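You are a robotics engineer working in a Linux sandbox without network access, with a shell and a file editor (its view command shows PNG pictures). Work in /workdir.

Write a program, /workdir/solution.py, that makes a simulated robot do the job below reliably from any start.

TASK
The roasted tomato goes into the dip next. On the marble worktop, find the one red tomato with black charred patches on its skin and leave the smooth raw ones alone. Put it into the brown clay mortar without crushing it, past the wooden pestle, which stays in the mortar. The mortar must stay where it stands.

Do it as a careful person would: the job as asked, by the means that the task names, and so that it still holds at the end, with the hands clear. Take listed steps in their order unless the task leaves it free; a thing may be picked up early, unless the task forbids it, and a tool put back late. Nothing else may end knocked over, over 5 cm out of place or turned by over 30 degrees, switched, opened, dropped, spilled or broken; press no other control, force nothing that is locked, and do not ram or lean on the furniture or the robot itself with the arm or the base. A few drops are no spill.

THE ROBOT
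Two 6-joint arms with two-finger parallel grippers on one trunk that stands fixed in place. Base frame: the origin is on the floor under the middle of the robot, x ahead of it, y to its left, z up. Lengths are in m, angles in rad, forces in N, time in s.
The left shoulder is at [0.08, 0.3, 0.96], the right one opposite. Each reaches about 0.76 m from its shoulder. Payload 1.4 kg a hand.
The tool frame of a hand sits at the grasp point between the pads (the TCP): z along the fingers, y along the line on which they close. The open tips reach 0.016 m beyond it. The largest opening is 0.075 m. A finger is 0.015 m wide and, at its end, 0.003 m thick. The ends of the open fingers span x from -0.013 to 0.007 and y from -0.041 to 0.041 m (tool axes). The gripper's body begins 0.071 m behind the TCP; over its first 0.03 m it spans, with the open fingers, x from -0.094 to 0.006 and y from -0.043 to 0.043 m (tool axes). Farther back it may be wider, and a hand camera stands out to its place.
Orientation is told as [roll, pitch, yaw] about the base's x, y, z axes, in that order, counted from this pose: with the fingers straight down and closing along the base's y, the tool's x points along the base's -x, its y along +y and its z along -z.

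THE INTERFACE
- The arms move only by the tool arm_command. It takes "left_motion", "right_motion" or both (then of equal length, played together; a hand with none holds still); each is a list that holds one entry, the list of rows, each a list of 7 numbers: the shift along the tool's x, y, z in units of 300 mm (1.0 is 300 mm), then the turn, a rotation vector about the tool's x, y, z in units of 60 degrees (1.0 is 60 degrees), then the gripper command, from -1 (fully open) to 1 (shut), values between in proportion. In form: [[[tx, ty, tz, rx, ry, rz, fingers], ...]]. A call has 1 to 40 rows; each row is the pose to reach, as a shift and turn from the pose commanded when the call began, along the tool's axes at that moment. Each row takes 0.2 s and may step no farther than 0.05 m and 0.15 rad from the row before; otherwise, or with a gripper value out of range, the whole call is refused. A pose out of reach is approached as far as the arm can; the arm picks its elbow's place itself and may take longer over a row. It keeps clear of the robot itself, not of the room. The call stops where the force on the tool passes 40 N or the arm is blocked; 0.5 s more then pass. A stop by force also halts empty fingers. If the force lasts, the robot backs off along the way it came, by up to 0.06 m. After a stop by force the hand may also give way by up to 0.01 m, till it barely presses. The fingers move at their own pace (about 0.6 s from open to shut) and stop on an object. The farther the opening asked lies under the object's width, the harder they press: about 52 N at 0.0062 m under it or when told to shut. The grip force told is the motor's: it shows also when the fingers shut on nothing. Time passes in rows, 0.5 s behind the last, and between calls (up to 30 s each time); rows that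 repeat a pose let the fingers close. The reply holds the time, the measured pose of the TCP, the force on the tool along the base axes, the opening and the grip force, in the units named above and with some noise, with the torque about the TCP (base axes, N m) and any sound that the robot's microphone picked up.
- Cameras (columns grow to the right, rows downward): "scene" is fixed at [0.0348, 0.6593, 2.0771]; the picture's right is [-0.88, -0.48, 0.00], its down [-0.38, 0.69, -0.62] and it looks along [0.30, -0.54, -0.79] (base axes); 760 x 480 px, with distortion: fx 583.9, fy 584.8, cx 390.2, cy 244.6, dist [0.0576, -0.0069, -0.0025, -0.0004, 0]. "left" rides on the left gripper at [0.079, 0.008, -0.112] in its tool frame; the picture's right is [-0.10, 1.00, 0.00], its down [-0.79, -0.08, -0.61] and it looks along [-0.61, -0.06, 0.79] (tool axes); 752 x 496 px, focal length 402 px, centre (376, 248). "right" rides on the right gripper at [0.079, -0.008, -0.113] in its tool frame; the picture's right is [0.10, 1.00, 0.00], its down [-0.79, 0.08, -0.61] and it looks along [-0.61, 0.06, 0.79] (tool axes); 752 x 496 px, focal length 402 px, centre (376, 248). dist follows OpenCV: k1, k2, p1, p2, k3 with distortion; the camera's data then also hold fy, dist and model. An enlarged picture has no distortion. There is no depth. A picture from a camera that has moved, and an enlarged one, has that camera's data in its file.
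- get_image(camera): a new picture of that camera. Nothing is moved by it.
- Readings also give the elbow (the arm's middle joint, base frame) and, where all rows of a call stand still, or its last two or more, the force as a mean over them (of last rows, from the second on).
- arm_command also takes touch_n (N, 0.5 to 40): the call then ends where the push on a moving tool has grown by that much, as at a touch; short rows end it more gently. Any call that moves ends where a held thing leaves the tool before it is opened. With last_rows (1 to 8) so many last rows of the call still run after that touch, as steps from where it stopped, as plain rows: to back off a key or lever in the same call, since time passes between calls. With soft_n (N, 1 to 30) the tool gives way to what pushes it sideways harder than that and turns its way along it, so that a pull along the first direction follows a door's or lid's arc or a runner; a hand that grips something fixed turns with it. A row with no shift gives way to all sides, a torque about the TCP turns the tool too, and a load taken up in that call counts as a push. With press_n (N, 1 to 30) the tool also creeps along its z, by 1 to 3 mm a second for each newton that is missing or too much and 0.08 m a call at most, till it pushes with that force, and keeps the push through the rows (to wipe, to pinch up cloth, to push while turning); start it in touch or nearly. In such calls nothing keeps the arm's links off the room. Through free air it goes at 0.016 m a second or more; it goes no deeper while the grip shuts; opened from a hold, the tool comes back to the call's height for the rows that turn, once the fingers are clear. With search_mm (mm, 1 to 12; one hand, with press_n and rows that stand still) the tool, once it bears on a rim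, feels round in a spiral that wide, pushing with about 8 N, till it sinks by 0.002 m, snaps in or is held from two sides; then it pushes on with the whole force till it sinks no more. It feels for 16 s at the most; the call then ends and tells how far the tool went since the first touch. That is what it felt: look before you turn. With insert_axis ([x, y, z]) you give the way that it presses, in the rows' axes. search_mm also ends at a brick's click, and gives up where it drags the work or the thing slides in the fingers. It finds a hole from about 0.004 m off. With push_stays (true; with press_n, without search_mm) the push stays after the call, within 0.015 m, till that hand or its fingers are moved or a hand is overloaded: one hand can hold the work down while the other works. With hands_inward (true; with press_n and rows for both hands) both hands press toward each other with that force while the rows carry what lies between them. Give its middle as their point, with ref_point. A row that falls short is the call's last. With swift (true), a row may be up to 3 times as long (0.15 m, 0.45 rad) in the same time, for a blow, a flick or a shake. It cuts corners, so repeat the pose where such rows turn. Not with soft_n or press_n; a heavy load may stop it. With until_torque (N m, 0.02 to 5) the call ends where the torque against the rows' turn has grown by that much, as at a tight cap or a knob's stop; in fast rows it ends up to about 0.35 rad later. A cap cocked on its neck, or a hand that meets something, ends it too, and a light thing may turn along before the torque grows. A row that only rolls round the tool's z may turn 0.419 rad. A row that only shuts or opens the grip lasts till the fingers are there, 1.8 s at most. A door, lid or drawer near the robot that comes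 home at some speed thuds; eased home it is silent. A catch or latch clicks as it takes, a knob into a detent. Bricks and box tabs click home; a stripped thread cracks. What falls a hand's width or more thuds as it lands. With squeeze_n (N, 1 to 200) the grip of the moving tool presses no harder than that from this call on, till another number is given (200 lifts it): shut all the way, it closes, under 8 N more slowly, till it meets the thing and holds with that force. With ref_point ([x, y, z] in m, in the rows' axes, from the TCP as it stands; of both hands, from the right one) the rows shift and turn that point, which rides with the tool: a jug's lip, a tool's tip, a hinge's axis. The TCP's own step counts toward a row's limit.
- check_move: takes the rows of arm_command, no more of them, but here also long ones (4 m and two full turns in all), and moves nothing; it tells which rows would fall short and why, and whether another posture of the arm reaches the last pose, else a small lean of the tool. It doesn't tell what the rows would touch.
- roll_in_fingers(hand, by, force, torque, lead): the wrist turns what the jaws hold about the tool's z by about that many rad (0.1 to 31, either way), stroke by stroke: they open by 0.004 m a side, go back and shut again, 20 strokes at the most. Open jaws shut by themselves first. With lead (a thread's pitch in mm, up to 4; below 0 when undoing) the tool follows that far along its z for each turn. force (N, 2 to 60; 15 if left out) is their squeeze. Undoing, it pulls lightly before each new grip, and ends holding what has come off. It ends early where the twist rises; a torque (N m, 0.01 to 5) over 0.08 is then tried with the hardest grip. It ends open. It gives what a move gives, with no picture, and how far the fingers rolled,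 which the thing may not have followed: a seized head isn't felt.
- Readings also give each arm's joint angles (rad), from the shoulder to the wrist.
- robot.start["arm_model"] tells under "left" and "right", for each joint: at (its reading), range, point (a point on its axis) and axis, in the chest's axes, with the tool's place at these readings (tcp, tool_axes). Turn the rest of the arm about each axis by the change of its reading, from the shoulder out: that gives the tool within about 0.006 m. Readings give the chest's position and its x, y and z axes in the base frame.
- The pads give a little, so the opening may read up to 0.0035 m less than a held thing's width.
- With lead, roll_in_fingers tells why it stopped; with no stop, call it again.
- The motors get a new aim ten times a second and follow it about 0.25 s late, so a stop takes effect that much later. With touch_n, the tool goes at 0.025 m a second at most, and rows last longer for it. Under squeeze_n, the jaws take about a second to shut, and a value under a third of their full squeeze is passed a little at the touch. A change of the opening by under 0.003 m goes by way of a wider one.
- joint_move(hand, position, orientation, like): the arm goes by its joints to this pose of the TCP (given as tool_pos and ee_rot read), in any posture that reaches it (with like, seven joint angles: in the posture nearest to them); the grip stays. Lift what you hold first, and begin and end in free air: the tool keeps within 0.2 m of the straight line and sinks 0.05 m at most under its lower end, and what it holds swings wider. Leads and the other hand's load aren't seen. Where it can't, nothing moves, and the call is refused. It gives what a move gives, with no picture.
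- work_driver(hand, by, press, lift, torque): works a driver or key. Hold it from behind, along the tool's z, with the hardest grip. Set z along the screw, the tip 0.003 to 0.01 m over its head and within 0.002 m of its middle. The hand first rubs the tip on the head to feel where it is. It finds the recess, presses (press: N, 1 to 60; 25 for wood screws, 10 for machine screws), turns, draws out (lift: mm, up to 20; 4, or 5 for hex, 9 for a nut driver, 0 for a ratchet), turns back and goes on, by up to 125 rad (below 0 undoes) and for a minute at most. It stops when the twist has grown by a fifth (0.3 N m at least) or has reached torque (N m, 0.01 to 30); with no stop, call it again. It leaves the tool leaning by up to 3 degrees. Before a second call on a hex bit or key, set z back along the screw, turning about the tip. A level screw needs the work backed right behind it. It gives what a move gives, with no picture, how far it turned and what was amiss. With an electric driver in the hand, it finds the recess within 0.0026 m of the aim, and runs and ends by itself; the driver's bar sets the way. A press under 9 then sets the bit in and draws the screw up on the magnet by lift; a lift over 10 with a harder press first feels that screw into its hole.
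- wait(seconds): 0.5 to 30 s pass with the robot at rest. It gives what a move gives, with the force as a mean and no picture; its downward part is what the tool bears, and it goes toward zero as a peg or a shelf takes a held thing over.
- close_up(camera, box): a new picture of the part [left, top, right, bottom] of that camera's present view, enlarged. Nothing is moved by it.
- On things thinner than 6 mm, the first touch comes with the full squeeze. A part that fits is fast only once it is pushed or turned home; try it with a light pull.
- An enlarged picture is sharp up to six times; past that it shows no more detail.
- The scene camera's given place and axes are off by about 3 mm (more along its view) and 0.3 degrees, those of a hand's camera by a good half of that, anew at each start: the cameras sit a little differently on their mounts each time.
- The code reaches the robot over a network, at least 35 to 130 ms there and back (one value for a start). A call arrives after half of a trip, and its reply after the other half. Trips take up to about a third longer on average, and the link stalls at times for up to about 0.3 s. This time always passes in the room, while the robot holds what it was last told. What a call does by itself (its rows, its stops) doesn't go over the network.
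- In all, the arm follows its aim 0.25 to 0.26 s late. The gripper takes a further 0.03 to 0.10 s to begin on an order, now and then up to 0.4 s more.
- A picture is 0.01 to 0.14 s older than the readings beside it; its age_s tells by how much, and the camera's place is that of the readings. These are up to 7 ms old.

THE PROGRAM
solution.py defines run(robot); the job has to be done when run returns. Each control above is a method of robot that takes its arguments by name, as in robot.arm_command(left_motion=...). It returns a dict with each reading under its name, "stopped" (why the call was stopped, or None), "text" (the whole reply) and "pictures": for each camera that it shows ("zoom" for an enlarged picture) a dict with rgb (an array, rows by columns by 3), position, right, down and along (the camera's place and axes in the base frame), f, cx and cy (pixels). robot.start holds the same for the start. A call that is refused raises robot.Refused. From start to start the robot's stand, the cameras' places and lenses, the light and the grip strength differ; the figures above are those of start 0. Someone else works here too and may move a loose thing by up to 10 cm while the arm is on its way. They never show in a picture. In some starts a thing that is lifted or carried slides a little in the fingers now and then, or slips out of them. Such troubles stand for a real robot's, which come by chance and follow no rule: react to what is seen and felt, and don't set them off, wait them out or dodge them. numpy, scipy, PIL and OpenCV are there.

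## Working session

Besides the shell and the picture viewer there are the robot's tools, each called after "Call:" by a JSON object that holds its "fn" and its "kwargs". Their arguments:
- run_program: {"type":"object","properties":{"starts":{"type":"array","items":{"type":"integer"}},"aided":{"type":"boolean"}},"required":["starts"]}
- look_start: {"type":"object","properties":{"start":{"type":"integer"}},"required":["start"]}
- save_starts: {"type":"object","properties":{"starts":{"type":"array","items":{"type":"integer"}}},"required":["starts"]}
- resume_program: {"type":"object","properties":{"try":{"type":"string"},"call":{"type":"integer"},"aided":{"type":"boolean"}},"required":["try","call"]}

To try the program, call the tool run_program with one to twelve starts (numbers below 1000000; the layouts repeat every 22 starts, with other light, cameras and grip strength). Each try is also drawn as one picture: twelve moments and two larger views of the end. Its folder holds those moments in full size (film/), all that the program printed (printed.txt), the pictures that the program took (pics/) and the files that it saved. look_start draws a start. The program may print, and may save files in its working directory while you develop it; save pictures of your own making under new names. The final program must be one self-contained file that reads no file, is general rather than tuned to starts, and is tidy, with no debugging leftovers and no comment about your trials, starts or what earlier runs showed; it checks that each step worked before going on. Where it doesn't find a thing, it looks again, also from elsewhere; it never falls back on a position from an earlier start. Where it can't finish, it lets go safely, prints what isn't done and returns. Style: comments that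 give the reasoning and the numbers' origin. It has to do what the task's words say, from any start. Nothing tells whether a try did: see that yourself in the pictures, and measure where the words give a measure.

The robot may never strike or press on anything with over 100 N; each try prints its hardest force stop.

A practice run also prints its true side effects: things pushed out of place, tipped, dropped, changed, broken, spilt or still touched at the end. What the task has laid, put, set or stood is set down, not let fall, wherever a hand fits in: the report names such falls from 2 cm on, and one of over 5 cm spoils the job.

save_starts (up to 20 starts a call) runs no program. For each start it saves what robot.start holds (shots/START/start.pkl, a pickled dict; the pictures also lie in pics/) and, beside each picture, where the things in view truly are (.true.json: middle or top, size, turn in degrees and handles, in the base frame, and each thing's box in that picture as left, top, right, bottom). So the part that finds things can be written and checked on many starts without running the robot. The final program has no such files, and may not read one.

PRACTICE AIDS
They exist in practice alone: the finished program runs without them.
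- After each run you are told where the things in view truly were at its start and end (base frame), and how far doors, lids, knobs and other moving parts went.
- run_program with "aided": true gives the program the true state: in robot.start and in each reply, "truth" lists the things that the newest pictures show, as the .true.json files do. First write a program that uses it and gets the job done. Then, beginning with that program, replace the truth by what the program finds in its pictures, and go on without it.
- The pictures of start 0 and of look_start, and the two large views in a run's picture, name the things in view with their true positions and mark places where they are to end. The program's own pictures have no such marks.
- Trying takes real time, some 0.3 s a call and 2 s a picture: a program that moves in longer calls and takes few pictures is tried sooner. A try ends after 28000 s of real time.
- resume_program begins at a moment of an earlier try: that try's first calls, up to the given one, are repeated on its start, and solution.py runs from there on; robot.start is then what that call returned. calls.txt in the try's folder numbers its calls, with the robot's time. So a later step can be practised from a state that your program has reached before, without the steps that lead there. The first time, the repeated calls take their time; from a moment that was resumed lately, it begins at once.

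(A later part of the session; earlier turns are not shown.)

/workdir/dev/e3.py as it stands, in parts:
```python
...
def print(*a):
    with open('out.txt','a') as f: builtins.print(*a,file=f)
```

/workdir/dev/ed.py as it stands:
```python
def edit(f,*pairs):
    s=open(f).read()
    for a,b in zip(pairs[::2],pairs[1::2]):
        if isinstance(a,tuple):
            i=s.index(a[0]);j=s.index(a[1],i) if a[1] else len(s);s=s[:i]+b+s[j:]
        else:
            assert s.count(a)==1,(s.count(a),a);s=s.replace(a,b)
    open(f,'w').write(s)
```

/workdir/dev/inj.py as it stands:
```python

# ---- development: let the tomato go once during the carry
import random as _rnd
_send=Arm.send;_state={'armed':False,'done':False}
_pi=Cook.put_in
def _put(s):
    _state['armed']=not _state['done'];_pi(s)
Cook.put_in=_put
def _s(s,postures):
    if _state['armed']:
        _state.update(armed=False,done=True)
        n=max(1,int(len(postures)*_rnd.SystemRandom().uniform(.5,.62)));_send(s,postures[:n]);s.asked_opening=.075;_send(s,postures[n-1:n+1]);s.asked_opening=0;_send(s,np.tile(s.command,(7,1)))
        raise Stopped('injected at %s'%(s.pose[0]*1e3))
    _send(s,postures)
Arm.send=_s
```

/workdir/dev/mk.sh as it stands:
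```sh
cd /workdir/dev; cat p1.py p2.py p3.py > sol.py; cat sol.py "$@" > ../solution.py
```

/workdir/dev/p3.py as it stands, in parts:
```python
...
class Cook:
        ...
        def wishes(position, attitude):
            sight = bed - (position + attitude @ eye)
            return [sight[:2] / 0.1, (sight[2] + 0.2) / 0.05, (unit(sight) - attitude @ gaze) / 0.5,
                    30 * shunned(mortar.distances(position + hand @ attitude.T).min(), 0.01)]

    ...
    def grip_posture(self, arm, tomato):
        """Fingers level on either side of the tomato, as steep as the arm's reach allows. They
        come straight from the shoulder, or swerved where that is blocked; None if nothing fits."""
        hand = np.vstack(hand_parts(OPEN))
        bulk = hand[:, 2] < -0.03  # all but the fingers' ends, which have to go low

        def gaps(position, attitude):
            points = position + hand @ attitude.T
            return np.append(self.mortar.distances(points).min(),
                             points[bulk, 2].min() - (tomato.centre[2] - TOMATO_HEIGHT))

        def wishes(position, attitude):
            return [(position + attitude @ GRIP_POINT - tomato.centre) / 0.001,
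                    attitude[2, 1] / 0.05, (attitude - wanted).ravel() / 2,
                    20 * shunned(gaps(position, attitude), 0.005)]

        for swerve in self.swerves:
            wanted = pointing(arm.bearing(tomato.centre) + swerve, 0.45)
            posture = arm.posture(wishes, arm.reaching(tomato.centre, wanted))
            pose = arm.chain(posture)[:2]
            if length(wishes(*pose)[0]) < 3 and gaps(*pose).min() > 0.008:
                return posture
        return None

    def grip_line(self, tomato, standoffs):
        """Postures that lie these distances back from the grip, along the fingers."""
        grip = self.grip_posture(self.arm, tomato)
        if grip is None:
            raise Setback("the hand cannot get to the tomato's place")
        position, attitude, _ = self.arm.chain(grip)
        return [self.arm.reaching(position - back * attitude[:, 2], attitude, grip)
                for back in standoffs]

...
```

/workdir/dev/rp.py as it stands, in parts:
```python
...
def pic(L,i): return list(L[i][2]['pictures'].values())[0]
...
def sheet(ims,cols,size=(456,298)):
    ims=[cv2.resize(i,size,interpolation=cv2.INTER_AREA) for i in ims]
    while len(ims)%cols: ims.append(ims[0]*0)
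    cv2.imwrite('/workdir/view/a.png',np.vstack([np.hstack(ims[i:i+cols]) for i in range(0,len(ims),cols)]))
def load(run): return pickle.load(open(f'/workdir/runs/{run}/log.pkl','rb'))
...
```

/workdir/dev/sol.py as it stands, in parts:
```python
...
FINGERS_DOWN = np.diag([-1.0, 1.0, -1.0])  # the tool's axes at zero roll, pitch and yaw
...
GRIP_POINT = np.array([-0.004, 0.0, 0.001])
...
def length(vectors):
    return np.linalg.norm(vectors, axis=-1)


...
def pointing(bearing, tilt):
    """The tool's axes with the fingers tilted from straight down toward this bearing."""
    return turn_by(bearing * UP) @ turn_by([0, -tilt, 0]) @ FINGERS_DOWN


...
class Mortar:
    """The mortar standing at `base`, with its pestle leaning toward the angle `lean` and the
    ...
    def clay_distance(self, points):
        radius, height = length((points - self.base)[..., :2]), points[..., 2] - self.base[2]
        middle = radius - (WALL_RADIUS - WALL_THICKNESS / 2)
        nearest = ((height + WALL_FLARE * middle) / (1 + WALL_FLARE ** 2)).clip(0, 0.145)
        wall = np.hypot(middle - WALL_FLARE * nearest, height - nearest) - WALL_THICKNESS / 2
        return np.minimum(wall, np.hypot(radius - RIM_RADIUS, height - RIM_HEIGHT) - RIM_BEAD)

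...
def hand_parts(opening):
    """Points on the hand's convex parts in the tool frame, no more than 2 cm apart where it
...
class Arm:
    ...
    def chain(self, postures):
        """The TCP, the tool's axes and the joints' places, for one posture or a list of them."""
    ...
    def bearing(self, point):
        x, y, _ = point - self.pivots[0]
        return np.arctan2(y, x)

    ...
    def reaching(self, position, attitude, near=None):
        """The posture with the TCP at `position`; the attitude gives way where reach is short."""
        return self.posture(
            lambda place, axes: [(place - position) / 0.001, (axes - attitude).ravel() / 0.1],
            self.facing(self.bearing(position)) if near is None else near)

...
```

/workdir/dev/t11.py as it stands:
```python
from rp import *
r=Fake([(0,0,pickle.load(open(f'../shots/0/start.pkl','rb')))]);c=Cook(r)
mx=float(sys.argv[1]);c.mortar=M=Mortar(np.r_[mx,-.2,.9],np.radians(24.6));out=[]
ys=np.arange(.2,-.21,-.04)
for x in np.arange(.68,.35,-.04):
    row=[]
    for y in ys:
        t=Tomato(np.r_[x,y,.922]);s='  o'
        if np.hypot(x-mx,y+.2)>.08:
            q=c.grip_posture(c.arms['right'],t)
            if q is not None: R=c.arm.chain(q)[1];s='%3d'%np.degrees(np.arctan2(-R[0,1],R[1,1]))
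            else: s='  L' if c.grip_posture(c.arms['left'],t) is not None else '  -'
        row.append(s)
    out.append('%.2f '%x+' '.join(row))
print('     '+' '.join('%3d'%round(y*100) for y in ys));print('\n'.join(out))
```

View /workdir/view/a.png

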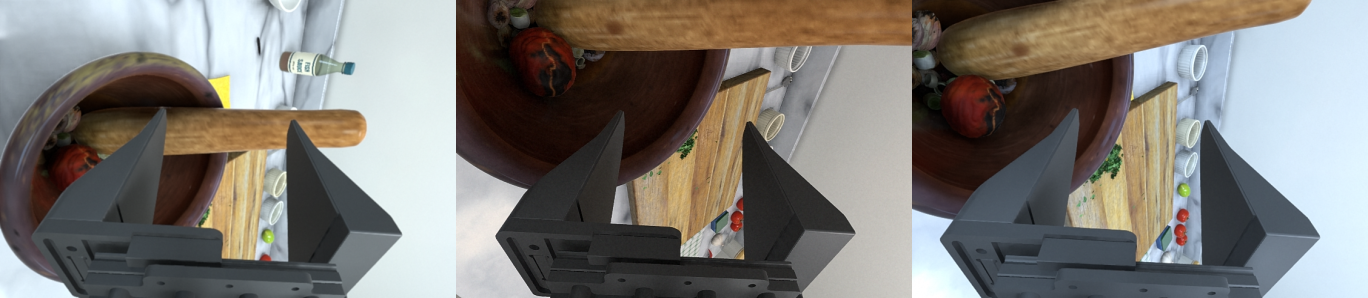

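```bash
cd /workdir/dev; python - <<'E'
import glob,re,numpy as np
for f in sorted(glob.glob('/workdir/runs/*/out.txt')):
    T=open(f).read()
    a=re.search(r'sight_tomato \[(.*?)\]',T)
    if not a: continue
    a0=np.array(a[1].split(),float)
    rest=T[a.end():].split('check_hold')[0]
    tr=[np.array(x.replace(',',' ').split(),float) for x in re.findall(r'# track \(array\(\[(.*?)\]',rest)]
    m=[np.array(x.replace(',',' ').split(),float) for x in re.findall(r'sight_mortar \(array\(\[(.*?)\]',T)]
    print(f.split('/')[3],int(max([np.linalg.norm(t[:2]-a0[:2]) for t in tr]+[0])),int(np.linalg.norm(m[0]-m[-1])),end=' | ')
E
cat > t12.py <<'E'
from rp import *
# hand alone: best clearance for a tomato at distance d from the mortar's axis
M=Mortar(np.r_[0,0,.9],np.pi)
Rs=Rotation.random(60000,random_state=0).as_matrix();Rs=Rs[(Rs[:,2,2]<-.2)&(abs(Rs[:,2,1])<.45)]
for op,gp in ((.075,GRIP_POINT),(.066,GRIP_POINT),(.066,np.r_[0,0,.009])):
  hand=np.vstack(hand_parts(op));bulk=hand[:,2]<-.03
  for d in (.083,.095,.105,.115,.125,.14):
    t=np.r_[d,0,.92];P=t+(hand-gp)@Rs.transpose(0,2,1)
    g=np.minimum(M.clay_distance(P).min(1),P[:,bulk,2].min(1)-.9);g[P[:,:,2].min(1)<.9]=-1
    i=g.argmax();print(op,gp*1e3,d,round(g[i]*1e3,1),np.degrees(Rotation.from_matrix(Rs[i]@FINGERS_DOWN).as_euler('xyz')))
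E
python t12.py
```

```text
008_start0 11 2 | 008_start25 18 0 | 008_start38 16 0 | 009_start0 29 0 | 009_start11 9 0 | 009_start14 7 0 | 009_start25 17 0 | 009_start29 12 0 | 009_start5 20 0 | 010_start0 12 0 | 010_start1 14 0 | 010_start10 19 0 | 010_start13 8 0 | 010_start15 5 0 | 010_start16 25 0 | 010_start17 7 0 | 010_start3 48 0 | 010_start5 31 0 | 010_start7 16 0 | 011_start0 11 0 | 011_start11 33 0 | 011_start14 7 0 | 011_start25 17 0 | 011_start29 13 0 | 011_start38 15 0 | 012_start1 15 0 | 012_start2 2 0 | 012_start3 50 0 | 012_start4 17 0 | 012_start5 19 0 | 012_start6 31 0 | 013_start40 41 0 | 013_start41 6 0 | 013_start42 15 0 | 013_start43 11 0 | 013_start44 7 0 | 013_start45 18 0 | 013_start46 7 0 | 013_start47 10 0 | 013_start48 28 0 | 013_start49 12 0 | 013_start50 7 0 | 013_start51 30 0 | 0.075 [-4.  0.  1.] 0.083 1.9 [ 0.8 39.8 -2.8]
0.075 [-4.  0.  1.] 0.095 3.2 [-4.9 35.9  5.4]
0.075 [-4.  0.  1.] 0.105 3.9 [ -6.7 -55.5 179.1]
0.075 [-4.  0.  1.] 0.115 6.6 [  -2.8  -53.1 -164.2]
0.075 [-4.  0.  1.] 0.125 12.4 [   3.3  -46.8 -176.2]
0.075 [-4.  0.  1.] 0.14 25.7 [   3.3  -46.8 -176.2]
0.066 [-4.  0.  1.] 0.083 1.9 [ 0.8 39.8 -2.8]
0.066 [-4.  0.  1.] 0.095 3.2 [-4.9 35.9  5.4]
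0.066 [-4.  0.  1.] 0.105 3.9 [ -6.7 -55.5 179.1]
0.066 [-4.  0.  1.] 0.115 10.8 [  7.7 -52.4 174.9]
0.066 [-4.  0.  1.] 0.125 12.8 [   5.6  -47.6 -176.7]
0.066 [-4.  0.  1.] 0.14 24.8 [   3.3  -46.8 -176.2]
0.066 [0. 0. 9.] 0.083 5.9 [-1.6 36.2 -1.6]
0.066 [0. 0. 9.] 0.095 7.9 [ 7.6 33.7 38.6]
0.066 [0. 0. 9.] 0.105 10.1 [ -6.7 -55.5 179.1]
0.066 [0. 0. 9.] 0.115 14.6 [  -8.6  -52.9 -178.4]
0.066 [0. 0. 9.] 0.125 21.7 [-17.1  23.4 -70.8]
0.066 [0. 0. 9.] 0.14 32.8 [-18.8  12.  -60.1]
```

```bash
cd /workdir/dev; for r in 012_start3 013_start40 013_start51; do echo $r; sed -n '/sight_tomato/,/check_hold/p' ../runs/$r/out.txt | grep -v get_image | head -14 | cut -c1-130; done; python - <<'E'
from rp import *
ims=[]
for r in ('012_start3','013_start40','013_start51'):
    L=load(r);I=[i for i,l in enumerate(L) if l[0]=='get_image' and l[1]['camera']=='right']
    ims+=[pic(L,i)['rgb'][:,:,::-1] for i in (I[0]-2,I[0],I[1])]
sheet(ims,3)
E
```

```text
012_start3
   # sight_tomato [546.3  64.8 922. ] 0.3s
9 arm_command right 30 t 14.9 [ 495.3   26.1 1004.5] [ -0. -37.  37.] F [-2. -2. -0.] 0.075 
   # track (array([556.6,  49.6, 910.2]), [0.87, 0.05])
11 arm_command right 8 t 17.3 [524.7  28.3 953.6] [  0. -35.  35.] F [-7. -3. -2.] 0.075 
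   # track (array([585.9,  58.7, 912.3]), [0.9, 0.04])
13 arm_command right 4 t 19.0 [550.2  36.6 947.1] [  0. -42.  34.] F [ 0.  1. -1.] 0.075 
   # track (array([586.8,  60.5, 911.4]), [0.91, 0.04])
15 arm_command right 7 t 21.3 [573.7  54.8 918.6] [  0. -42.  34.] F [-14. -10.  -3.] 0.075 
   # track (array([595.4,  70.7, 910.6]), [0.92, 0.04])
17 arm_command right 12 t 24.6 [529.1  21.5 978.8] [  0. -43.  34.] F [3. 3. 0.] 0.075 
18 arm_command right 10 t 27.2 [532.8  28.1 982. ] [  0. -46.  35.] F [-1. -0.  1.] 0.075 
19 arm_command right 6 t 29.0 [558.2  46.3 949.7] [  0. -46.  35.] F [-8. -4. -1.] 0.075 
   # track (array([590.3,  62.9, 909.6]), [0.92, 0.04])
21 arm_command right 5 t 31.0 [581.   57.  923.3] [  0. -44.  34.] F [8. 6. 3.] 0.075 
013_start40
   # sight_tomato [501.6  71.7 922. ] 0.4s
7 arm_command right 30 t 11.7 [ 459.8   36.1 1008.7] [ -0. -30.  40.] F [-10.  -9.  -7.] 0.0751 
   # track (array([502.4,  50.7, 912.8]), [0.84, 0.07])
9 arm_command right 7 t 14.0 [479.5  34.8 965.8] [  0. -27.  38.] F [5. 4. 4.] 0.0751 
   # track (array([534.5,  49. , 915.3]), [0.9, 0.05])
11 arm_command right 4 t 15.7 [505.4  30.2 953.2] [  0. -31.  36.] F [-0.  1.  1.] 0.0751 
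   # track (array([534.5,  48.9, 915.3]), [0.9, 0.05])
13 arm_command right 6 t 18.0 [524.9  42.9 926.8] [  0. -32.  36.] F [-12.  -8.  -3.] 0.0751 
   # track (array([536.1,  50.1, 917. ]), [0.93, 0.05])
15 arm_command right 2 t 19.4 [533.   49.1 919.5] [  0. -33.  36.] F [-4. -4. -1.] 0.0751 
   # track (array([537.2,  50.7, 917.9]), [0.93, 0.04])
17 arm_command right 7 t 23.0 [534.2  49.8 918.5] [ -0. -33.  36.] F [-4. -4. -0.] 0.0508 
   # track (array([537.5,  53.6, 917.7]), [0.92, 0.05])
   # check_hold [-3.6  1.1  3.4] 0.1s
013_start51
   # sight_tomato [507.1   6.7 922. ] 0.3s
7 arm_command right 27 t 10.7 [ 469.3  -19.7 1014.4] [  0. -26.  34.] F [-4. -4. -3.] 0.0751 
   # track (array([503.7,  21.9, 935.6]), [0.75, 0.14])
9 arm_command right 6 t 12.8 [482.7   5.2 986.8] [  0. -26.  36.] F [-6. -6. -3.] 0.0751 
   # track (array([529.5,  27.6, 937.4]), [0.82, 0.1])
11 arm_command right 3 t 14.3 [501.6   9.  977.1] [  0. -29.  35.] F [-7. -3. -3.] 0.0751 
   # track (array([530.3,  25.1, 937.3]), [0.82, 0.1])
13 arm_command right 6 t 16.4 [520.3  19.4 948.9] [ -0. -30.  35.] F [-4. -3. -1.] 0.0751 
   # track (array([529.4,  25.9, 935.5]), [0.85, 0.1])
15 arm_command right 2 t 17.9 [525.9  24.4 937.1] [  0. -30.  35.] F [6. 5. 2.] 0.0751 
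   # track (array([528.6,  26. , 934.5]), [0.87, 0.09])
17 arm_command right 7 t 21.7 [524.9  24.6 933.3] [  0. -30.  35.] F [-7. -4. -0.] 0.0494 
   # track (array([527.7,  27.5, 935.2]), [0.88, 0.09])
   # check_hold [-4.4  0.7  0.3] 0.1s
```

View /workdir/view/a.png

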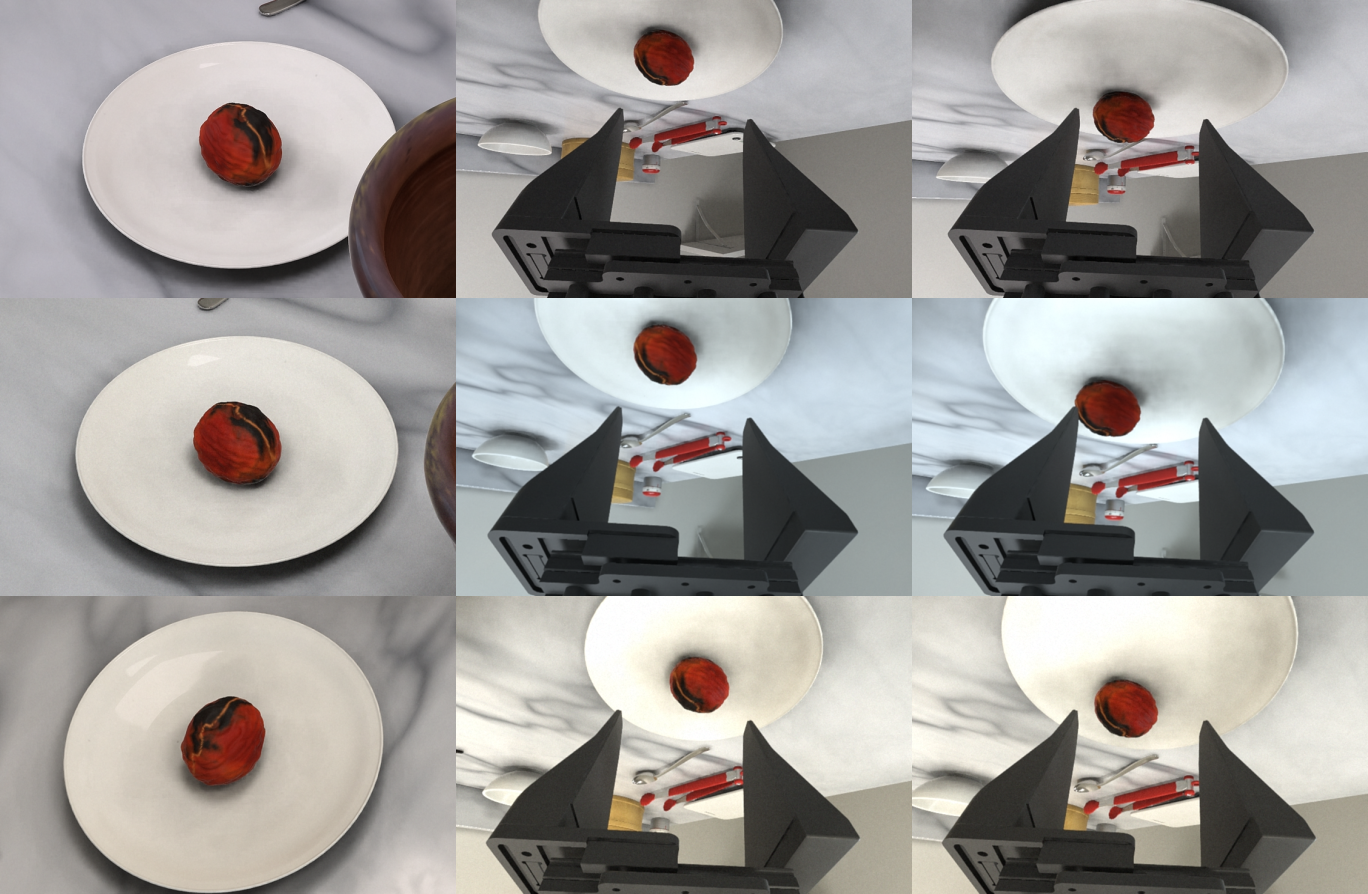

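```bash
cd /workdir/dev; python t11.py .52 > before.txt; python - <<'E'
from ed import edit
edit('p3.py','''        """Fingers level on either side of the tomato, as steep as the arm's reach allows. They
        come straight from the shoulder, or swerved where that is blocked; None if nothing fits."""
''','''        """Fingers level on either side of the tomato, as steep as the arm's reach allows. They
        come straight from the shoulder, swerved where that is blocked, or at last low and toward
        the mortar, under its flare. None if nothing fits."""
''',
'''        for swerve in self.swerves:
            wanted = pointing(arm.bearing(tomato.centre) + swerve, 0.45)
''','''        x, y, _ = self.mortar.base - tomato.centre
        ways = [pointing(arm.bearing(tomato.centre) + swerve, 0.45) for swerve in self.swerves]
        for wanted in ways + [pointing(np.arctan2(y, x), 0.85)]:
''')
E
sh mk.sh dbg.py; (python t11.py .52 > after.txt & python t11.py .57 > after2.txt; wait); paste before.txt after.txt after2.txt
```

```text
      20  16  12   8   4   0  -4  -8 -12 -16 -20	      20  16  12   8   4   0  -4  -8 -12 -16 -20	      20  16  12   8   4   0  -4  -8 -12 -16 -20
0.68   L   L   L   L  56 -14   -   -   -   -   -	0.68   L   L   L   L  56 -14   -   -   -   -   -	0.68   L   L   L   L   L -19   -   -   -   -   -
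0.64   L   L   L   L  21   4   L  -4   -   -   -	0.64   L   L   L -68  21   4 -14  -4   -   -   -	0.64   L   L   L -70  25   4 -76   L   -   -   o
0.60   L   L  39  35  27   6  26   L   -   -   o	0.60   L   L  39  35  27   6  26   L   -   -   o	0.60   L   L  39  35  30  11   0   L   -   o   o
0.56   L  42  40  37  33  11  30   -   -   o   o	0.56   L  42  40  37  33  11  30   L   -   o   o	0.56   L  42  40  37  34  22  25   L   -   o   o
0.52  47  45  42  39  36  26  20   -   o   o   o	0.52  47  45  42  39  36  26  20 -65   o   o   o	0.52  47  45  42  39  36  32  15 -52   -   o   o
0.48  49  47  44  42  38  34  38   -   -   o   o	0.48  49  47  44  42  38  34  38 -55   -   o   o	0.48  49  47  44  42  38  35  31  40 -41   -   -
0.44  52  50  47  44  41  38  29  36   -   -   -	0.44  52  50  47  44  41  38  29  36 -45   -   -	0.44  52  50  47  44  41  38  34  43 -22 -17   0
0.40  55  53  51  48  44  41  37  42 -37   L   -	0.40  55  53  51  48  44  41  37  42 -37 -18   0	0.40  55  53  51  48  44  41  37  32  47  13  12
0.36  59  56  54  51  48  44  40  36  52 -15  12	0.36  59  56  54  51  48  44  40  36  52 -15  12	0.36  59  56  54  51  48  44  40  36  30  24  18
```

```bash
cd /workdir/dev; python - <<'E'
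from ed import edit
edit('p3.py',('''        x, y, _ = self.mortar.base - tomato.centre
''','''    def grip_line('''),'''        if self.way_out:
            # Under way, the hand keeps to its side, and the readings' error may use up the margin.
            ways, margin = [arm.chain(self.way_out[0])[1]], 0
        else:
            x, y, _ = self.mortar.base - tomato.centre
            ways = [pointing(arm.bearing(tomato.centre) + swerve, 0.45) for swerve in self.swerves]
            ways, margin = ways + [pointing(np.arctan2(y, x), 0.85)], 0.008
        for wanted in ways:
            posture = arm.posture(wishes, arm.reaching(tomato.centre, wanted))
            pose = arm.chain(posture)[:2]
            if length(wishes(*pose)[0]) < 3 and gaps(*pose).min() > margin:
                return posture
        return None

''')
E
cat ed.py; sed -n '/def grip_posture/,/def approach/p' p3.py; sh mk.sh dbg.py inj.py; python -c "import sol"
```

```text
def edit(f,*pairs):
    s=open(f).read()
    for a,b in zip(pairs[::2],pairs[1::2]):
        if isinstance(a,tuple):
            i=s.index(a[0]);j=s.index(a[1],i) if a[1] else len(s);s=s[:i]+b+s[j:]
        else:
            assert s.count(a)==1,(s.count(a),a);s=s.replace(a,b)
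    open(f,'w').write(s)
    def grip_posture(self, arm, tomato):
        """Fingers level on either side of the tomato, as steep as the arm's reach allows. They
        come straight from the shoulder, swerved where that is blocked, or at last low and toward
        the mortar, under its flare. None if nothing fits."""
        hand = np.vstack(hand_parts(OPEN))
        bulk = hand[:, 2] < -0.03  # all but the fingers' ends, which have to go low

        def gaps(position, attitude):
            points = position + hand @ attitude.T
            return np.append(self.mortar.distances(points).min(),
                             points[bulk, 2].min() - (tomato.centre[2] - TOMATO_HEIGHT))

        def wishes(position, attitude):
            return [(position + attitude @ GRIP_POINT - tomato.centre) / 0.001,
                    attitude[2, 1] / 0.05, (attitude - wanted).ravel() / 2,
                    20 * shunned(gaps(position, attitude), 0.005)]

        if self.way_out:
            # Under way, the hand keeps to its side, and the readings' error may use up the margin.
            ways, margin = [arm.chain(self.way_out[0])[1]], 0
        else:
            x, y, _ = self.mortar.base - tomato.centre
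            ways = [pointing(arm.bearing(tomato.centre) + swerve, 0.45) for swerve in self.swerves]
            ways, margin = ways + [pointing(np.arctan2(y, x), 0.85)], 0.008
        for wanted in ways:
            posture = arm.posture(wishes, arm.reaching(tomato.centre, wanted))
            pose = arm.chain(posture)[:2]
            if length(wishes(*pose)[0]) < 3 and gaps(*pose).min() > margin:
                return posture
        return None

    def grip_line(self, tomato, standoffs):
        """Postures that lie these distances back from the grip, along the fingers."""
        grip = self.grip_posture(self.arm, tomato)
        if grip is None:
            raise Setback("the hand cannot get to the tomato's place")
        position, attitude, _ = self.arm.chain(grip)
        return [self.arm.reaching(position - back * attitude[:, 2], attitude, grip)
                for back in standoffs]

    def approach(self, tomato):
```

Call:
{"fn": "run_program", "kwargs": {"starts": [7,8,9,12,18,19,20,21]}}

```text
start 7: the program ran to its end; ended at 54 s after 34 calls; force stops 0; side effects: roasted tomato was dropped, not set down; roasted tomato was let fall 16 cm into its place; picture: runs/014_start7/film.png
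truly, at the start (base frame, m): roasted tomato middle [0.5, 0.009, 0.925], turned -90.0 degrees; clay mortar middle [0.52, -0.25, 0.981], turned -90.0 degrees; spring onion slice middle [0.501, -0.27, 0.951], turned 153.0 degrees; roasted shallot piece middle [0.505, -0.275, 0.937], turned -6.0 degrees; spring onion slice middle [0.486, -0.236, 0.948], turned -168.0 degrees; kitchen scale tare button middle [0.634, 0.31, 0.919], slid to -0.0 (shut 0.0, open 0.002); roasted shallot piece middle [0.526, -0.283, 0.931], turned -16.0 degrees; spring onion slice middle [0.531, -0.283, 0.937], turned -93.0 degrees; roasted shallot piece middle [0.485, -0.217, 0.951], turned 48.0 degrees; spring onion slice middle [0.528, -0.272, 0.938], turned -105.0 degrees; roasted shallot piece middle [0.498, -0.218, 0.944], turned 56.0 degrees; roasted shallot piece middle [0.546, -0.276, 0.935], turned -5.0 degrees; side plate middle [0.5, 0.01, 0.91], turned -90.0 degrees; top drawer middle [0.547, -0.45, 0.779], slid to 0.0 (shut 0.0, open 0.475); wooden pestle middle [0.579, -0.223, 1.058], turned -168.0 degrees; kitchen scale middle [0.72, 0.365, 0.909], turned -90.0 degrees
truly, at the end (base frame, m): roasted tomato middle [0.486, -0.261, 0.971], turned 30.0 degrees; clay mortar middle [0.52, -0.25, 0.981], turned -90.0 degrees; roasted shallot piece middle [0.509, -0.277, 0.937], turned 7.0 degrees; spring onion slice middle [0.522, -0.269, 0.948], turned 161.0 degrees; roasted shallot piece middle [0.486, -0.217, 0.95], turned 48.0 degrees; roasted chilli middle [0.491, -0.236, 0.932], turned -95.0 degrees; roasted shallot piece middle [0.526, -0.284, 0.931], turned -14.0 degrees; roasted shallot piece middle [0.532, -0.291, 0.934], turned 12.0 degrees; spring onion slice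 middle [0.529, -0.283, 0.935], turned -92.0 degrees; spring onion slice middle [0.53, -0.271, 0.938], turned -100.0 degrees; roasted shallot piece middle [0.499, -0.218, 0.943], turned 55.0 degrees; roasted shallot piece middle [0.547, -0.276, 0.936], turned -5.0 degrees; wooden pestle middle [0.58, -0.223, 1.058], turned -166.0 degrees; top drawer middle [0.547, -0.45, 0.779], slid to 0.0 (shut 0.0, open 0.475); kitchen scale tare button middle [0.634, 0.31, 0.919], slid to -0.0 (shut 0.0, open 0.002)
truly, parts that move: kitchen scale tare button slides from 0 (shut) to 2 (open) mm: -0 at the start, -0 to -0 on the way, -0 at the end; top drawer slides from 0 (shut) to 475 (open) mm: 0 at the start, 0 to 0 on the way, 0 at the end
Setback: injected at [ 481.8 -189.9 1135.2]
Done: the roasted tomato lies in the mortar, which stands where it stood.

start 8: the program ran to its end; ended at 51 s after 44 calls; force stops 0; side effects: roasted tomato was dropped, not set down; roasted tomato was let fall 14 cm into its place; picture: runs/014_start8/film.png
truly, at the start (base frame, m): roasted tomato middle [0.5, 0.059, 0.925], turned -90.0 degrees; clay mortar middle [0.52, -0.2, 0.981], turned -90.0 degrees; side plate middle [0.5, 0.06, 0.91], turned -90.0 degrees; kitchen scale tare button middle [0.634, 0.36, 0.919], slid to -0.0 (shut 0.0, open 0.002); spring onion slice middle [0.49, -0.213, 0.945], turned -137.0 degrees; spring onion slice middle [0.501, -0.22, 0.951], turned 153.0 degrees; roasted shallot piece middle [0.505, -0.225, 0.937], turned -6.0 degrees; roasted shallot piece middle [0.485, -0.203, 0.937], turned -31.0 degrees; roasted shallot piece middle [0.473, -0.182, 0.953], turned -108.0 degrees; roasted chilli middle [0.501,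 -0.21, 0.932], turned -61.0 degrees; spring onion slice middle [0.486, -0.186, 0.948], turned -168.0 degrees; roasted shallot piece middle [0.526, -0.233, 0.931], turned -16.0 degrees; spring onion slice middle [0.531, -0.233, 0.937], turned -93.0 degrees; roasted garlic clove middle [0.494, -0.19, 0.939], turned -131.0 degrees; spring onion slice middle [0.528, -0.222, 0.938], turned -105.0 degrees; roasted shallot piece middle [0.485, -0.167, 0.951], turned 48.0 degrees
truly, at the end (base frame, m): roasted tomato middle [0.487, -0.214, 0.968], turned 66.0 degrees; clay mortar middle [0.52, -0.2, 0.981], turned -90.0 degrees; spring onion slice middle [0.505, -0.229, 0.948], turned 93.0 degrees; roasted shallot piece middle [0.474, -0.188, 0.947], turned -110.0 degrees; roasted shallot piece middle [0.518, -0.24, 0.933], turned -99.0 degrees; roasted shallot piece middle [0.512, -0.227, 0.936], turned 9.0 degrees; roasted shallot piece middle [0.533, -0.241, 0.935], turned 10.0 degrees; roasted garlic clove middle [0.483, -0.184, 0.937], turned -68.0 degrees; roasted shallot piece middle [0.529, -0.234, 0.931], turned -11.0 degrees; spring onion slice middle [0.531, -0.232, 0.934], turned -86.0 degrees; roasted shallot piece middle [0.486, -0.167, 0.949], turned 45.0 degrees; spring onion slice middle [0.532, -0.218, 0.938], turned -106.0 degrees; roasted garlic clove middle [0.532, -0.215, 0.928], turned 52.0 degrees; roasted shallot piece middle [0.499, -0.169, 0.942], turned 51.0 degrees; roasted shallot piece middle [0.547, -0.226, 0.935], turned -3.0 degrees; wooden pestle middle [0.58, -0.175, 1.058], turned -163.0 degrees
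truly, parts that move: kitchen scale tare button slides from 0 (shut) to 2 (open) mm: -0 at the start, -0 to -0 on the way, -0 at the end
Setback: injected at [ 492.3 -133.2 1140. ]
Setback: the hand cannot get to the tomato's place
Setback: the hand cannot get to the tomato's place
Setback: the hand cannot get to the tomato's place
Setback: the hand cannot get to the tomato's place
Setback: the hand cannot get to the tomato's place
Not done: the roasted tomato has not been seen lying in the mortar.

start 9: the program ran to its end; ended at 97 s after 63 calls; force stops 0; side effects: none; picture: runs/014_start9/film.png
truly, at the start (base frame, m): roasted tomato middle [0.55, 0.059, 0.925], turned -90.0 degrees; clay mortar middle [0.57, -0.2, 0.981], turned -90.0 degrees; top drawer middle [0.597, -0.4, 0.779], slid to 0.0 (shut 0.0, open 0.475); side plate middle [0.55, 0.06, 0.91], turned -90.0 degrees; wooden pestle middle [0.629, -0.173, 1.058], turned -168.0 degrees; kitchen scale tare button middle [0.684, 0.36, 0.919], slid to -0.0 (shut 0.0, open 0.002); second drawer middle [0.597, -0.4, 0.635], slid to 0.0 (shut 0.0, open 0.475); left cupboard door middle [0.399, 0.199, 0.51], turned to 0.0 degrees (shut 0.0, open 108.0)
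truly, at the end (base frame, m): roasted tomato middle [0.551, -0.225, 0.964], turned 108.0 degrees; clay mortar middle [0.57, -0.2, 0.981], turned -90.0 degrees; wooden pestle middle [0.629, -0.173, 1.058], turned -167.0 degrees; top drawer middle [0.597, -0.4, 0.779], slid to 0.0 (shut 0.0, open 0.475); kitchen scale tare button middle [0.684, 0.36, 0.919], slid to -0.0 (shut 0.0, open 0.002)
truly, parts that move: top drawer slides from 0 (shut) to 475 (open) mm: 0 at the start, 0 to 0 on the way, 0 at the end; kitchen scale tare button slides from 0 (shut) to 2 (open) mm: -0 at the start, -0 to -0 on the way, -0 at the end; second drawer slides from 0 (shut) to 475 (open) mm: 0 at the start, 0 to 0 on the way, 0 at the end; left cupboard door turns from 0 (shut) to 108 (open) degrees: 0 at the start, 0 to 0 on the way, 0 at the end
Setback: injected at [ 536.9 -106.8 1133.1]
Done: the roasted tomato lies in the mortar, which stands where it stood.

start 12: the program ran to its end; ended at 102 s after 82 calls; force stops 0; side effects: roasted tomato was dropped, not set down; roasted tomato was let fall 18 cm into its place; picture: runs/014_start12/film.png
truly, at the start (base frame, m): roasted tomato middle [0.5, 0.009, 0.925], turned -90.0 degrees; clay mortar middle [0.52, -0.25, 0.981], turned -90.0 degrees; side plate middle [0.5, 0.01, 0.91], turned -90.0 degrees; top drawer middle [0.547, -0.45, 0.779], slid to 0.0 (shut 0.0, open 0.475); wooden pestle middle [0.579, -0.223, 1.058], turned -168.0 degrees; tongs middle [0.736, 0.235, 0.915], turned 2.0 degrees
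truly, at the end (base frame, m): roasted tomato middle [0.522, -0.156, 0.917], turned 136.0 degrees; clay mortar middle [0.52, -0.25, 0.981], turned -90.0 degrees; wooden pestle middle [0.579, -0.223, 1.058], turned -168.0 degrees; kitchen scale tare button middle [0.634, 0.31, 0.919], slid to -0.0 (shut 0.0, open 0.002)
truly, parts that move: top drawer slides from 0 (shut) to 475 (open) mm: 0 at the start, 0 to 0 on the way, 0 at the end; kitchen scale tare button slides from 0 (shut) to 2 (open) mm: -0 at the start, -0 to -0 on the way, -0 at the end
Setback: the mortar with its pestle is nowhere to be seen
Setback: injected at [ 482.1 -123.9 1140.9]
Setback: the hand cannot get to the tomato's place
Setback: the mortar with its pestle is nowhere to be seen
Setback: the hand cannot get to the tomato's place
Setback: the hand cannot get to the tomato's place
Not done: the roasted tomato has not been seen lying in the mortar.

start 18: the program ran to its end; ended at 199 s after 130 calls; force stops 0; side effects: mortar tipped; pestle on the floor; shallot on the floor; shallot on the floor; shallot on the floor; shallot on the floor; picture: runs/014_start18/film.png
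truly, at the start (base frame, m): roasted tomato middle [0.5, 0.059, 0.925], turned -90.0 degrees; clay mortar middle [0.52, -0.2, 0.981], turned -90.0 degrees; side plate middle [0.5, 0.06, 0.91], turned -90.0 degrees; kitchen scale tare button middle [0.634, 0.36, 0.919], slid to -0.0 (shut 0.0, open 0.002); spring onion slice middle [0.478, -0.198, 0.95], turned -135.0 degrees; roasted shallot piece middle [0.473, -0.182, 0.953], turned -108.0 degrees; spring onion slice middle [0.486, -0.186, 0.948], turned -168.0 degrees; roasted garlic clove middle [0.482, -0.185, 0.937], turned -59.0 degrees; roasted garlic clove middle [0.494, -0.19, 0.939], turned -131.0 degrees; roasted shallot piece middle [0.485, -0.167, 0.951], turned 48.0 degrees; top drawer middle [0.547, -0.4, 0.779], slid to 0.0 (shut 0.0, open 0.475); roasted shallot piece middle [0.498, -0.168, 0.944], turned 56.0 degrees; tongs middle [0.736, 0.285, 0.915], turned 2.0 degrees; kitchen scale middle [0.72, 0.415, 0.909], turned -90.0 degrees
truly, at the end (base frame, m): roasted tomato middle [0.574, -0.043, 0.922], turned -102.0 degrees; clay mortar middle [0.223, -0.14, 0.907], turned 103.0 degrees; kitchen scale tare button middle [0.634, 0.36, 0.919], slid to -0.0 (shut 0.0, open 0.002); side plate middle [0.496, 0.05, 0.91], turned -76.0 degrees
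truly, parts that move: kitchen scale tare button slides from 0 (shut) to 2 (open) mm: -0 at the start, -0 to -0 on the way, -0 at the end; top drawer slides from 0 (shut) to 475 (open) mm: 0 at the start, 0 to 0 on the way, 0 at the end
Setback: injected at [ 477.7 -110.6 1138.5]
Setback: the fingers would not line up with the tomato
Setback: the mortar with its pestle is nowhere to be seen
Setback: the mortar with its pestle is nowhere to be seen
Setback: the mortar with its pestle is nowhere to be seen
Setback: the mortar with its pestle is nowhere to be seen
Not done: the roasted tomato has not been seen lying in the mortar.

start 19: the program ran to its end; ended at 113 s after 72 calls; force stops 0; side effects: none; picture: runs/014_start19/film.png
truly, at the start (base frame, m): roasted tomato middle [0.5, 0.059, 0.925], turned -90.0 degrees; clay mortar middle [0.52, -0.2, 0.981], turned -90.0 degrees; side plate middle [0.5, 0.06, 0.91], turned -90.0 degrees; kitchen scale tare button middle [0.634, 0.36, 0.919], slid to -0.0 (shut 0.0, open 0.002); roasted shallot piece middle [0.473, -0.182, 0.953], turned -108.0 degrees; spring onion slice middle [0.486, -0.186, 0.948], turned -168.0 degrees; roasted garlic clove middle [0.494, -0.19, 0.939], turned -131.0 degrees; roasted shallot piece middle [0.485, -0.167, 0.951], turned 48.0 degrees; roasted shallot piece middle [0.498, -0.168, 0.944], turned 56.0 degrees; top drawer middle [0.547, -0.4, 0.779], slid to 0.0 (shut 0.0, open 0.475); wooden pestle middle [0.579, -0.173, 1.058], turned -168.0 degrees; tongs middle [0.736, 0.285, 0.915], turned 2.0 degrees; kitchen scale middle [0.72, 0.415, 0.909], turned -90.0 degrees
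truly, at the end (base frame, m): roasted tomato middle [0.492, -0.227, 0.969], turned 132.0 degrees; clay mortar middle [0.52, -0.2, 0.981], turned -90.0 degrees; roasted shallot piece middle [0.473, -0.182, 0.952], turned -106.0 degrees; spring onion slice middle [0.487, -0.185, 0.95], turned -164.0 degrees; roasted shallot piece middle [0.485, -0.167, 0.951], turned 48.0 degrees; roasted shallot piece middle [0.498, -0.168, 0.943], turned 56.0 degrees; wooden pestle middle [0.579, -0.173, 1.058], turned -167.0 degrees; kitchen scale tare button middle [0.634, 0.36, 0.919], slid to -0.0 (shut 0.0, open 0.002); side plate middle [0.5, 0.06, 0.91], turned -90.0 degrees
truly, parts that move: kitchen scale tare button slides from 0 (shut) to 2 (open) mm: -0 at the start, -0 to -0 on the way, -0 at the end; top drawer slides from 0 (shut) to 475 (open) mm: 0 at the start, 0 to 0 on the way, 0 at the end; second drawer slides from 0 (shut) to 475 (open) mm: 0 at the start, 0 to 0 on the way, 0 at the end
Setback: injected at [ 479.7 -115.7 1144.4]
Done: the roasted tomato lies in the mortar, which stands where it stood.

start 20: the program ran to its end; ended at 90 s after 57 calls; force stops 0; side effects: none; picture: runs/014_start20/film.png
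truly, at the start (base frame, m): roasted tomato middle [0.5, 0.059, 0.925], turned -90.0 degrees; clay mortar middle [0.52, -0.2, 0.981], turned -90.0 degrees; side plate middle [0.5, 0.06, 0.91], turned -90.0 degrees; kitchen scale tare button middle [0.634, 0.36, 0.919], slid to -0.0 (shut 0.0, open 0.002); top drawer middle [0.547, -0.4, 0.779], slid to 0.0 (shut 0.0, open 0.475); wooden pestle middle [0.579, -0.173, 1.058], turned -168.0 degrees; tongs middle [0.736, 0.285, 0.915], turned 2.0 degrees; kitchen scale middle [0.72, 0.415, 0.909], turned -90.0 degrees
truly, at the end (base frame, m): roasted tomato middle [0.489, -0.214, 0.968], turned 90.0 degrees; clay mortar middle [0.52, -0.2, 0.981], turned -90.0 degrees; wooden pestle middle [0.579, -0.173, 1.058], turned -167.0 degrees; kitchen scale tare button middle [0.634, 0.36, 0.919], slid to -0.0 (shut 0.0, open 0.002); top drawer middle [0.547, -0.4, 0.779], slid to 0.0 (shut 0.0, open 0.475); side plate middle [0.5, 0.06, 0.91], turned -90.0 degrees
truly, parts that move: kitchen scale tare button slides from 0 (shut) to 2 (open) mm: -0 at the start, -0 to -0 on the way, -0 at the end; top drawer slides from 0 (shut) to 475 (open) mm: 0 at the start, 0 to 0 on the way, 0 at the end; second drawer slides from 0 (shut) to 475 (open) mm: 0 at the start, 0 to 0 on the way, 0 at the end
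Setback: injected at [ 482.6 -108.8 1147.1]
Done: the roasted tomato lies in the mortar, which stands where it stood.

start 21: the program ran to its end; ended at 221 s after 133 calls; force stops 0; side effects: roasted tomato was dropped, not set down; roasted tomato was let fall 22 cm into its place; picture: runs/014_start21/film.png
truly, at the start (base frame, m): roasted tomato middle [0.5, 0.059, 0.925], turned -90.0 degrees; clay mortar middle [0.52, -0.2, 0.981], turned -90.0 degrees; side plate middle [0.5, 0.06, 0.91], turned -90.0 degrees; kitchen scale tare button middle [0.634, 0.36, 0.919], slid to -0.0 (shut 0.0, open 0.002); roasted shallot piece middle [0.546, -0.226, 0.935], turned -5.0 degrees; top drawer middle [0.547, -0.4, 0.779], slid to 0.0 (shut 0.0, open 0.475); roasted shallot piece middle [0.498, -0.168, 0.944], turned 56.0 degrees; tongs middle [0.736, 0.285, 0.915], turned 2.0 degrees; kitchen scale middle [0.72, 0.415, 0.909], turned -90.0 degrees; spoon middle [0.69, 0.175, 0.909], turned -2.0 degrees; wooden pestle middle [0.579, -0.173, 1.058], turned -168.0 degrees
truly, at the end (base frame, m): roasted tomato middle [0.553, -0.073, 0.917], turned -113.0 degrees; clay mortar middle [0.52, -0.2, 0.981], turned -90.0 degrees; roasted shallot piece middle [0.498, -0.168, 0.944], turned 56.0 degrees; roasted shallot piece middle [0.546, -0.226, 0.935], turned -5.0 degrees; kitchen scale tare button middle [0.634, 0.36, 0.919], slid to -0.0 (shut 0.0, open 0.002); wooden pestle middle [0.579, -0.173, 1.058], turned -168.0 degrees; top drawer middle [0.547, -0.4, 0.779], slid to 0.0 (shut 0.0, open 0.475); side plate middle [0.5, 0.06, 0.91], turned -90.0 degrees
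truly, parts that move: kitchen scale tare button slides from 0 (shut) to 2 (open) mm: -0 at the start, -0 to -0 on the way, -0 at the end; top drawer slides from 0 (shut) to 475 (open) mm: 0 at the start, 0 to 0 on the way, 0 at the end
Setback: injected at [ 479.8 -107.5 1144.4]
Setback: the hand cannot get to the tomato's place
Setback: the hand cannot get to the tomato's place
Setback: the hand cannot get to the tomato's place
Setback: the hand cannot get to the tomato's place
Setback: the hand cannot get to the tomato's place
Not done: the roasted tomato has not been seen lying in the mortar.
```

```bash
cd /workdir/dev; sed -n '/plan_descent/,$p' ../runs/014_start18/out.txt | grep -v 'get_image\|close_up' | head -50 | cut -c1-130
```

```text
   # plan_descent ('now', array([-49.2, 218.4,  94.5]), array([ 54.8, 135.3, 107.9, 166.3]), 'next', array([-25.8, -16.5, 220. ]),
21 arm_command right 8 t 27.5 [ 474.3  -81.5 1132.3] [ -2. -39.  38.] F [6. 4. 5.] 0.0493 
22 arm_command right 2 t 28.7 [ 480.4 -110.2 1134.6] [ -3. -39.  36.] F [-2.  0. -6.] 0.0751 
23 arm_command right 7 t 35.1 [ 477.7 -110.6 1138.5] [ -3. -39.  36.] F [-2. -0. -2.] 0.0009 
24 arm_command right 19 t 39.5 [ 287.3 -411.5 1085.4] [ -1. -71. -25.] F [0. 2. 2.] 0.0748 
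   # sight_mortar (array([ 521.3, -200.3,  900. ]), 25, array([-4.5,  2.5,  0. ])) 1.0s
   # track None
   # track None
   # sight_tomato None 0.8s
31 arm_command right 20 t 46.4 [ 527.4 -208.8 1117.9] [ 44.   5. -91.] F [ 1. -1.  1.] 0.0748 
33 arm_command right 40 t 55.2 [ 559.8 -236.6 1121. ] [-48.   8. 109.] F [ 1. -1.  2.] 0.0748 
34 arm_command right 3 t 56.4 [ 562.4 -234.3 1118.2] [-47.  10. 111.] F [ 0. -1.  1.] 0.0748 
   # tomato_is_in_mortar False 0.4s
   # track None
   # track None
   # sight_tomato None 0.7s
39 arm_command right 27 t 63.5 [ 288.5 -411.3 1084.8] [ -0. -72. -26.] F [-1. -2.  2.] 0.0748 
   # track None
   # track None
   # sight_tomato None 0.7s
43 arm_command right 18 t 68.6 [ 234.8 -121.  1128.7] [  0. -28.  46.] F [ 1. -2. -5.] 0.0748 
   # track (array([547.2, -60.9, 911.1]), [0.56, 0.34])
   # sight_tomato [547.2 -60.9 911.1] 0.5s
46 arm_command right 20 t 74.1 [493.8 -41.1 996.9] [-10. -31.   2.] F [-7. -6. -3.] 0.0748 
   # track (array([573.4, -53.8, 914.4]), [0.54, 0.36])
48 arm_command right 8 t 76.8 [536.9 -39.5 960.2] [ -4. -35.  -7.] F [-7. -4. -0.] 0.0748 
   # track (array([574.6, -52.2, 916.3]), [0.48, 0.4])
50 arm_command right 6 t 79.1 [563.6 -49.  930.6] [ -3. -35.  -9.] F [-3. -1.  1.] 0.0748 
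   # track (array([575. , -50.3, 917.8]), [0.42, 0.43])
52 arm_command right 2 t 80.6 [571.8 -44.3 928.8] [ -1. -36. -10.] F [-7. -4.  0.] 0.0748 
   # track (array([574.9, -51. , 918.7]), [0.39, 0.43])
54 arm_command right 1 t 81.6 [573.3 -44.1 927.2] [ -1. -37. -10.] F [-0.  1. -0.] 0.0751 
   # track (array([574.3, -51.5, 919. ]), [0.38, 0.44])
56 arm_command right 1 t 82.8 [573.4 -44.5 928.6] [ -1. -36.  -9.] F [-5. -2.  1.] 0.0751 
   # track (array([574.4, -51.7, 919. ]), [0.37, 0.44])
58 arm_command right 14 t 86.8 [515.  -36.4 992.3] [ -4. -35.  -8.] F [ 1.  0. -2.] 0.0748 
59 arm_command right 7 t 89.0 [538.5 -39.3 967.2] [ -3. -36.  -8.] F [-8. -4. -0.] 0.0748 
   # track (array([580.1, -54.4, 914. ]), [0.47, 0.4])
61 arm_command right 7 t 91.6 [569.3 -45.7 928.9] [ -2. -37. -11.] F [2. 3. 3.] 0.0748 
   # track (array([571.6, -52.3, 920.2]), [0.32, 0.43])
63 arm_command right 3 t 93.2 [571.5 -46.6 929.3] [ -3. -37.  -6.] F [10.  8.  4.] 0.0748 
   # track (array([572.8, -53.6, 919.7]), [0.33, 0.45])
65 arm_command right 13 t 96.6 [511.9 -37.4 995.8] [ -5. -34.  -5.] F [7. 6. 2.] 0.0748 
66 arm_command right 32 t 103.6 [ 288.3 -410.8 1085. ] [  1. -71. -27.] F [0. 2. 1.] 0.0748 
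   # sight_mortar None 0.2s
   # sight_mortar None 0.2s
69 arm_command right 18 t 108.3 [ 234.2 -120.9 1130. ] [  0. -28.  46.] F [-1. -2. -5.] 0.0748 
   # sight_mortar None 0.2s
71 arm_command right 6 t 110.5 [ 300.9 -225.7 1131.2] [ -0. -28.  17.] F [3. 3. 5.] 0.0748 
   # sight_mortar None 0.2s
```

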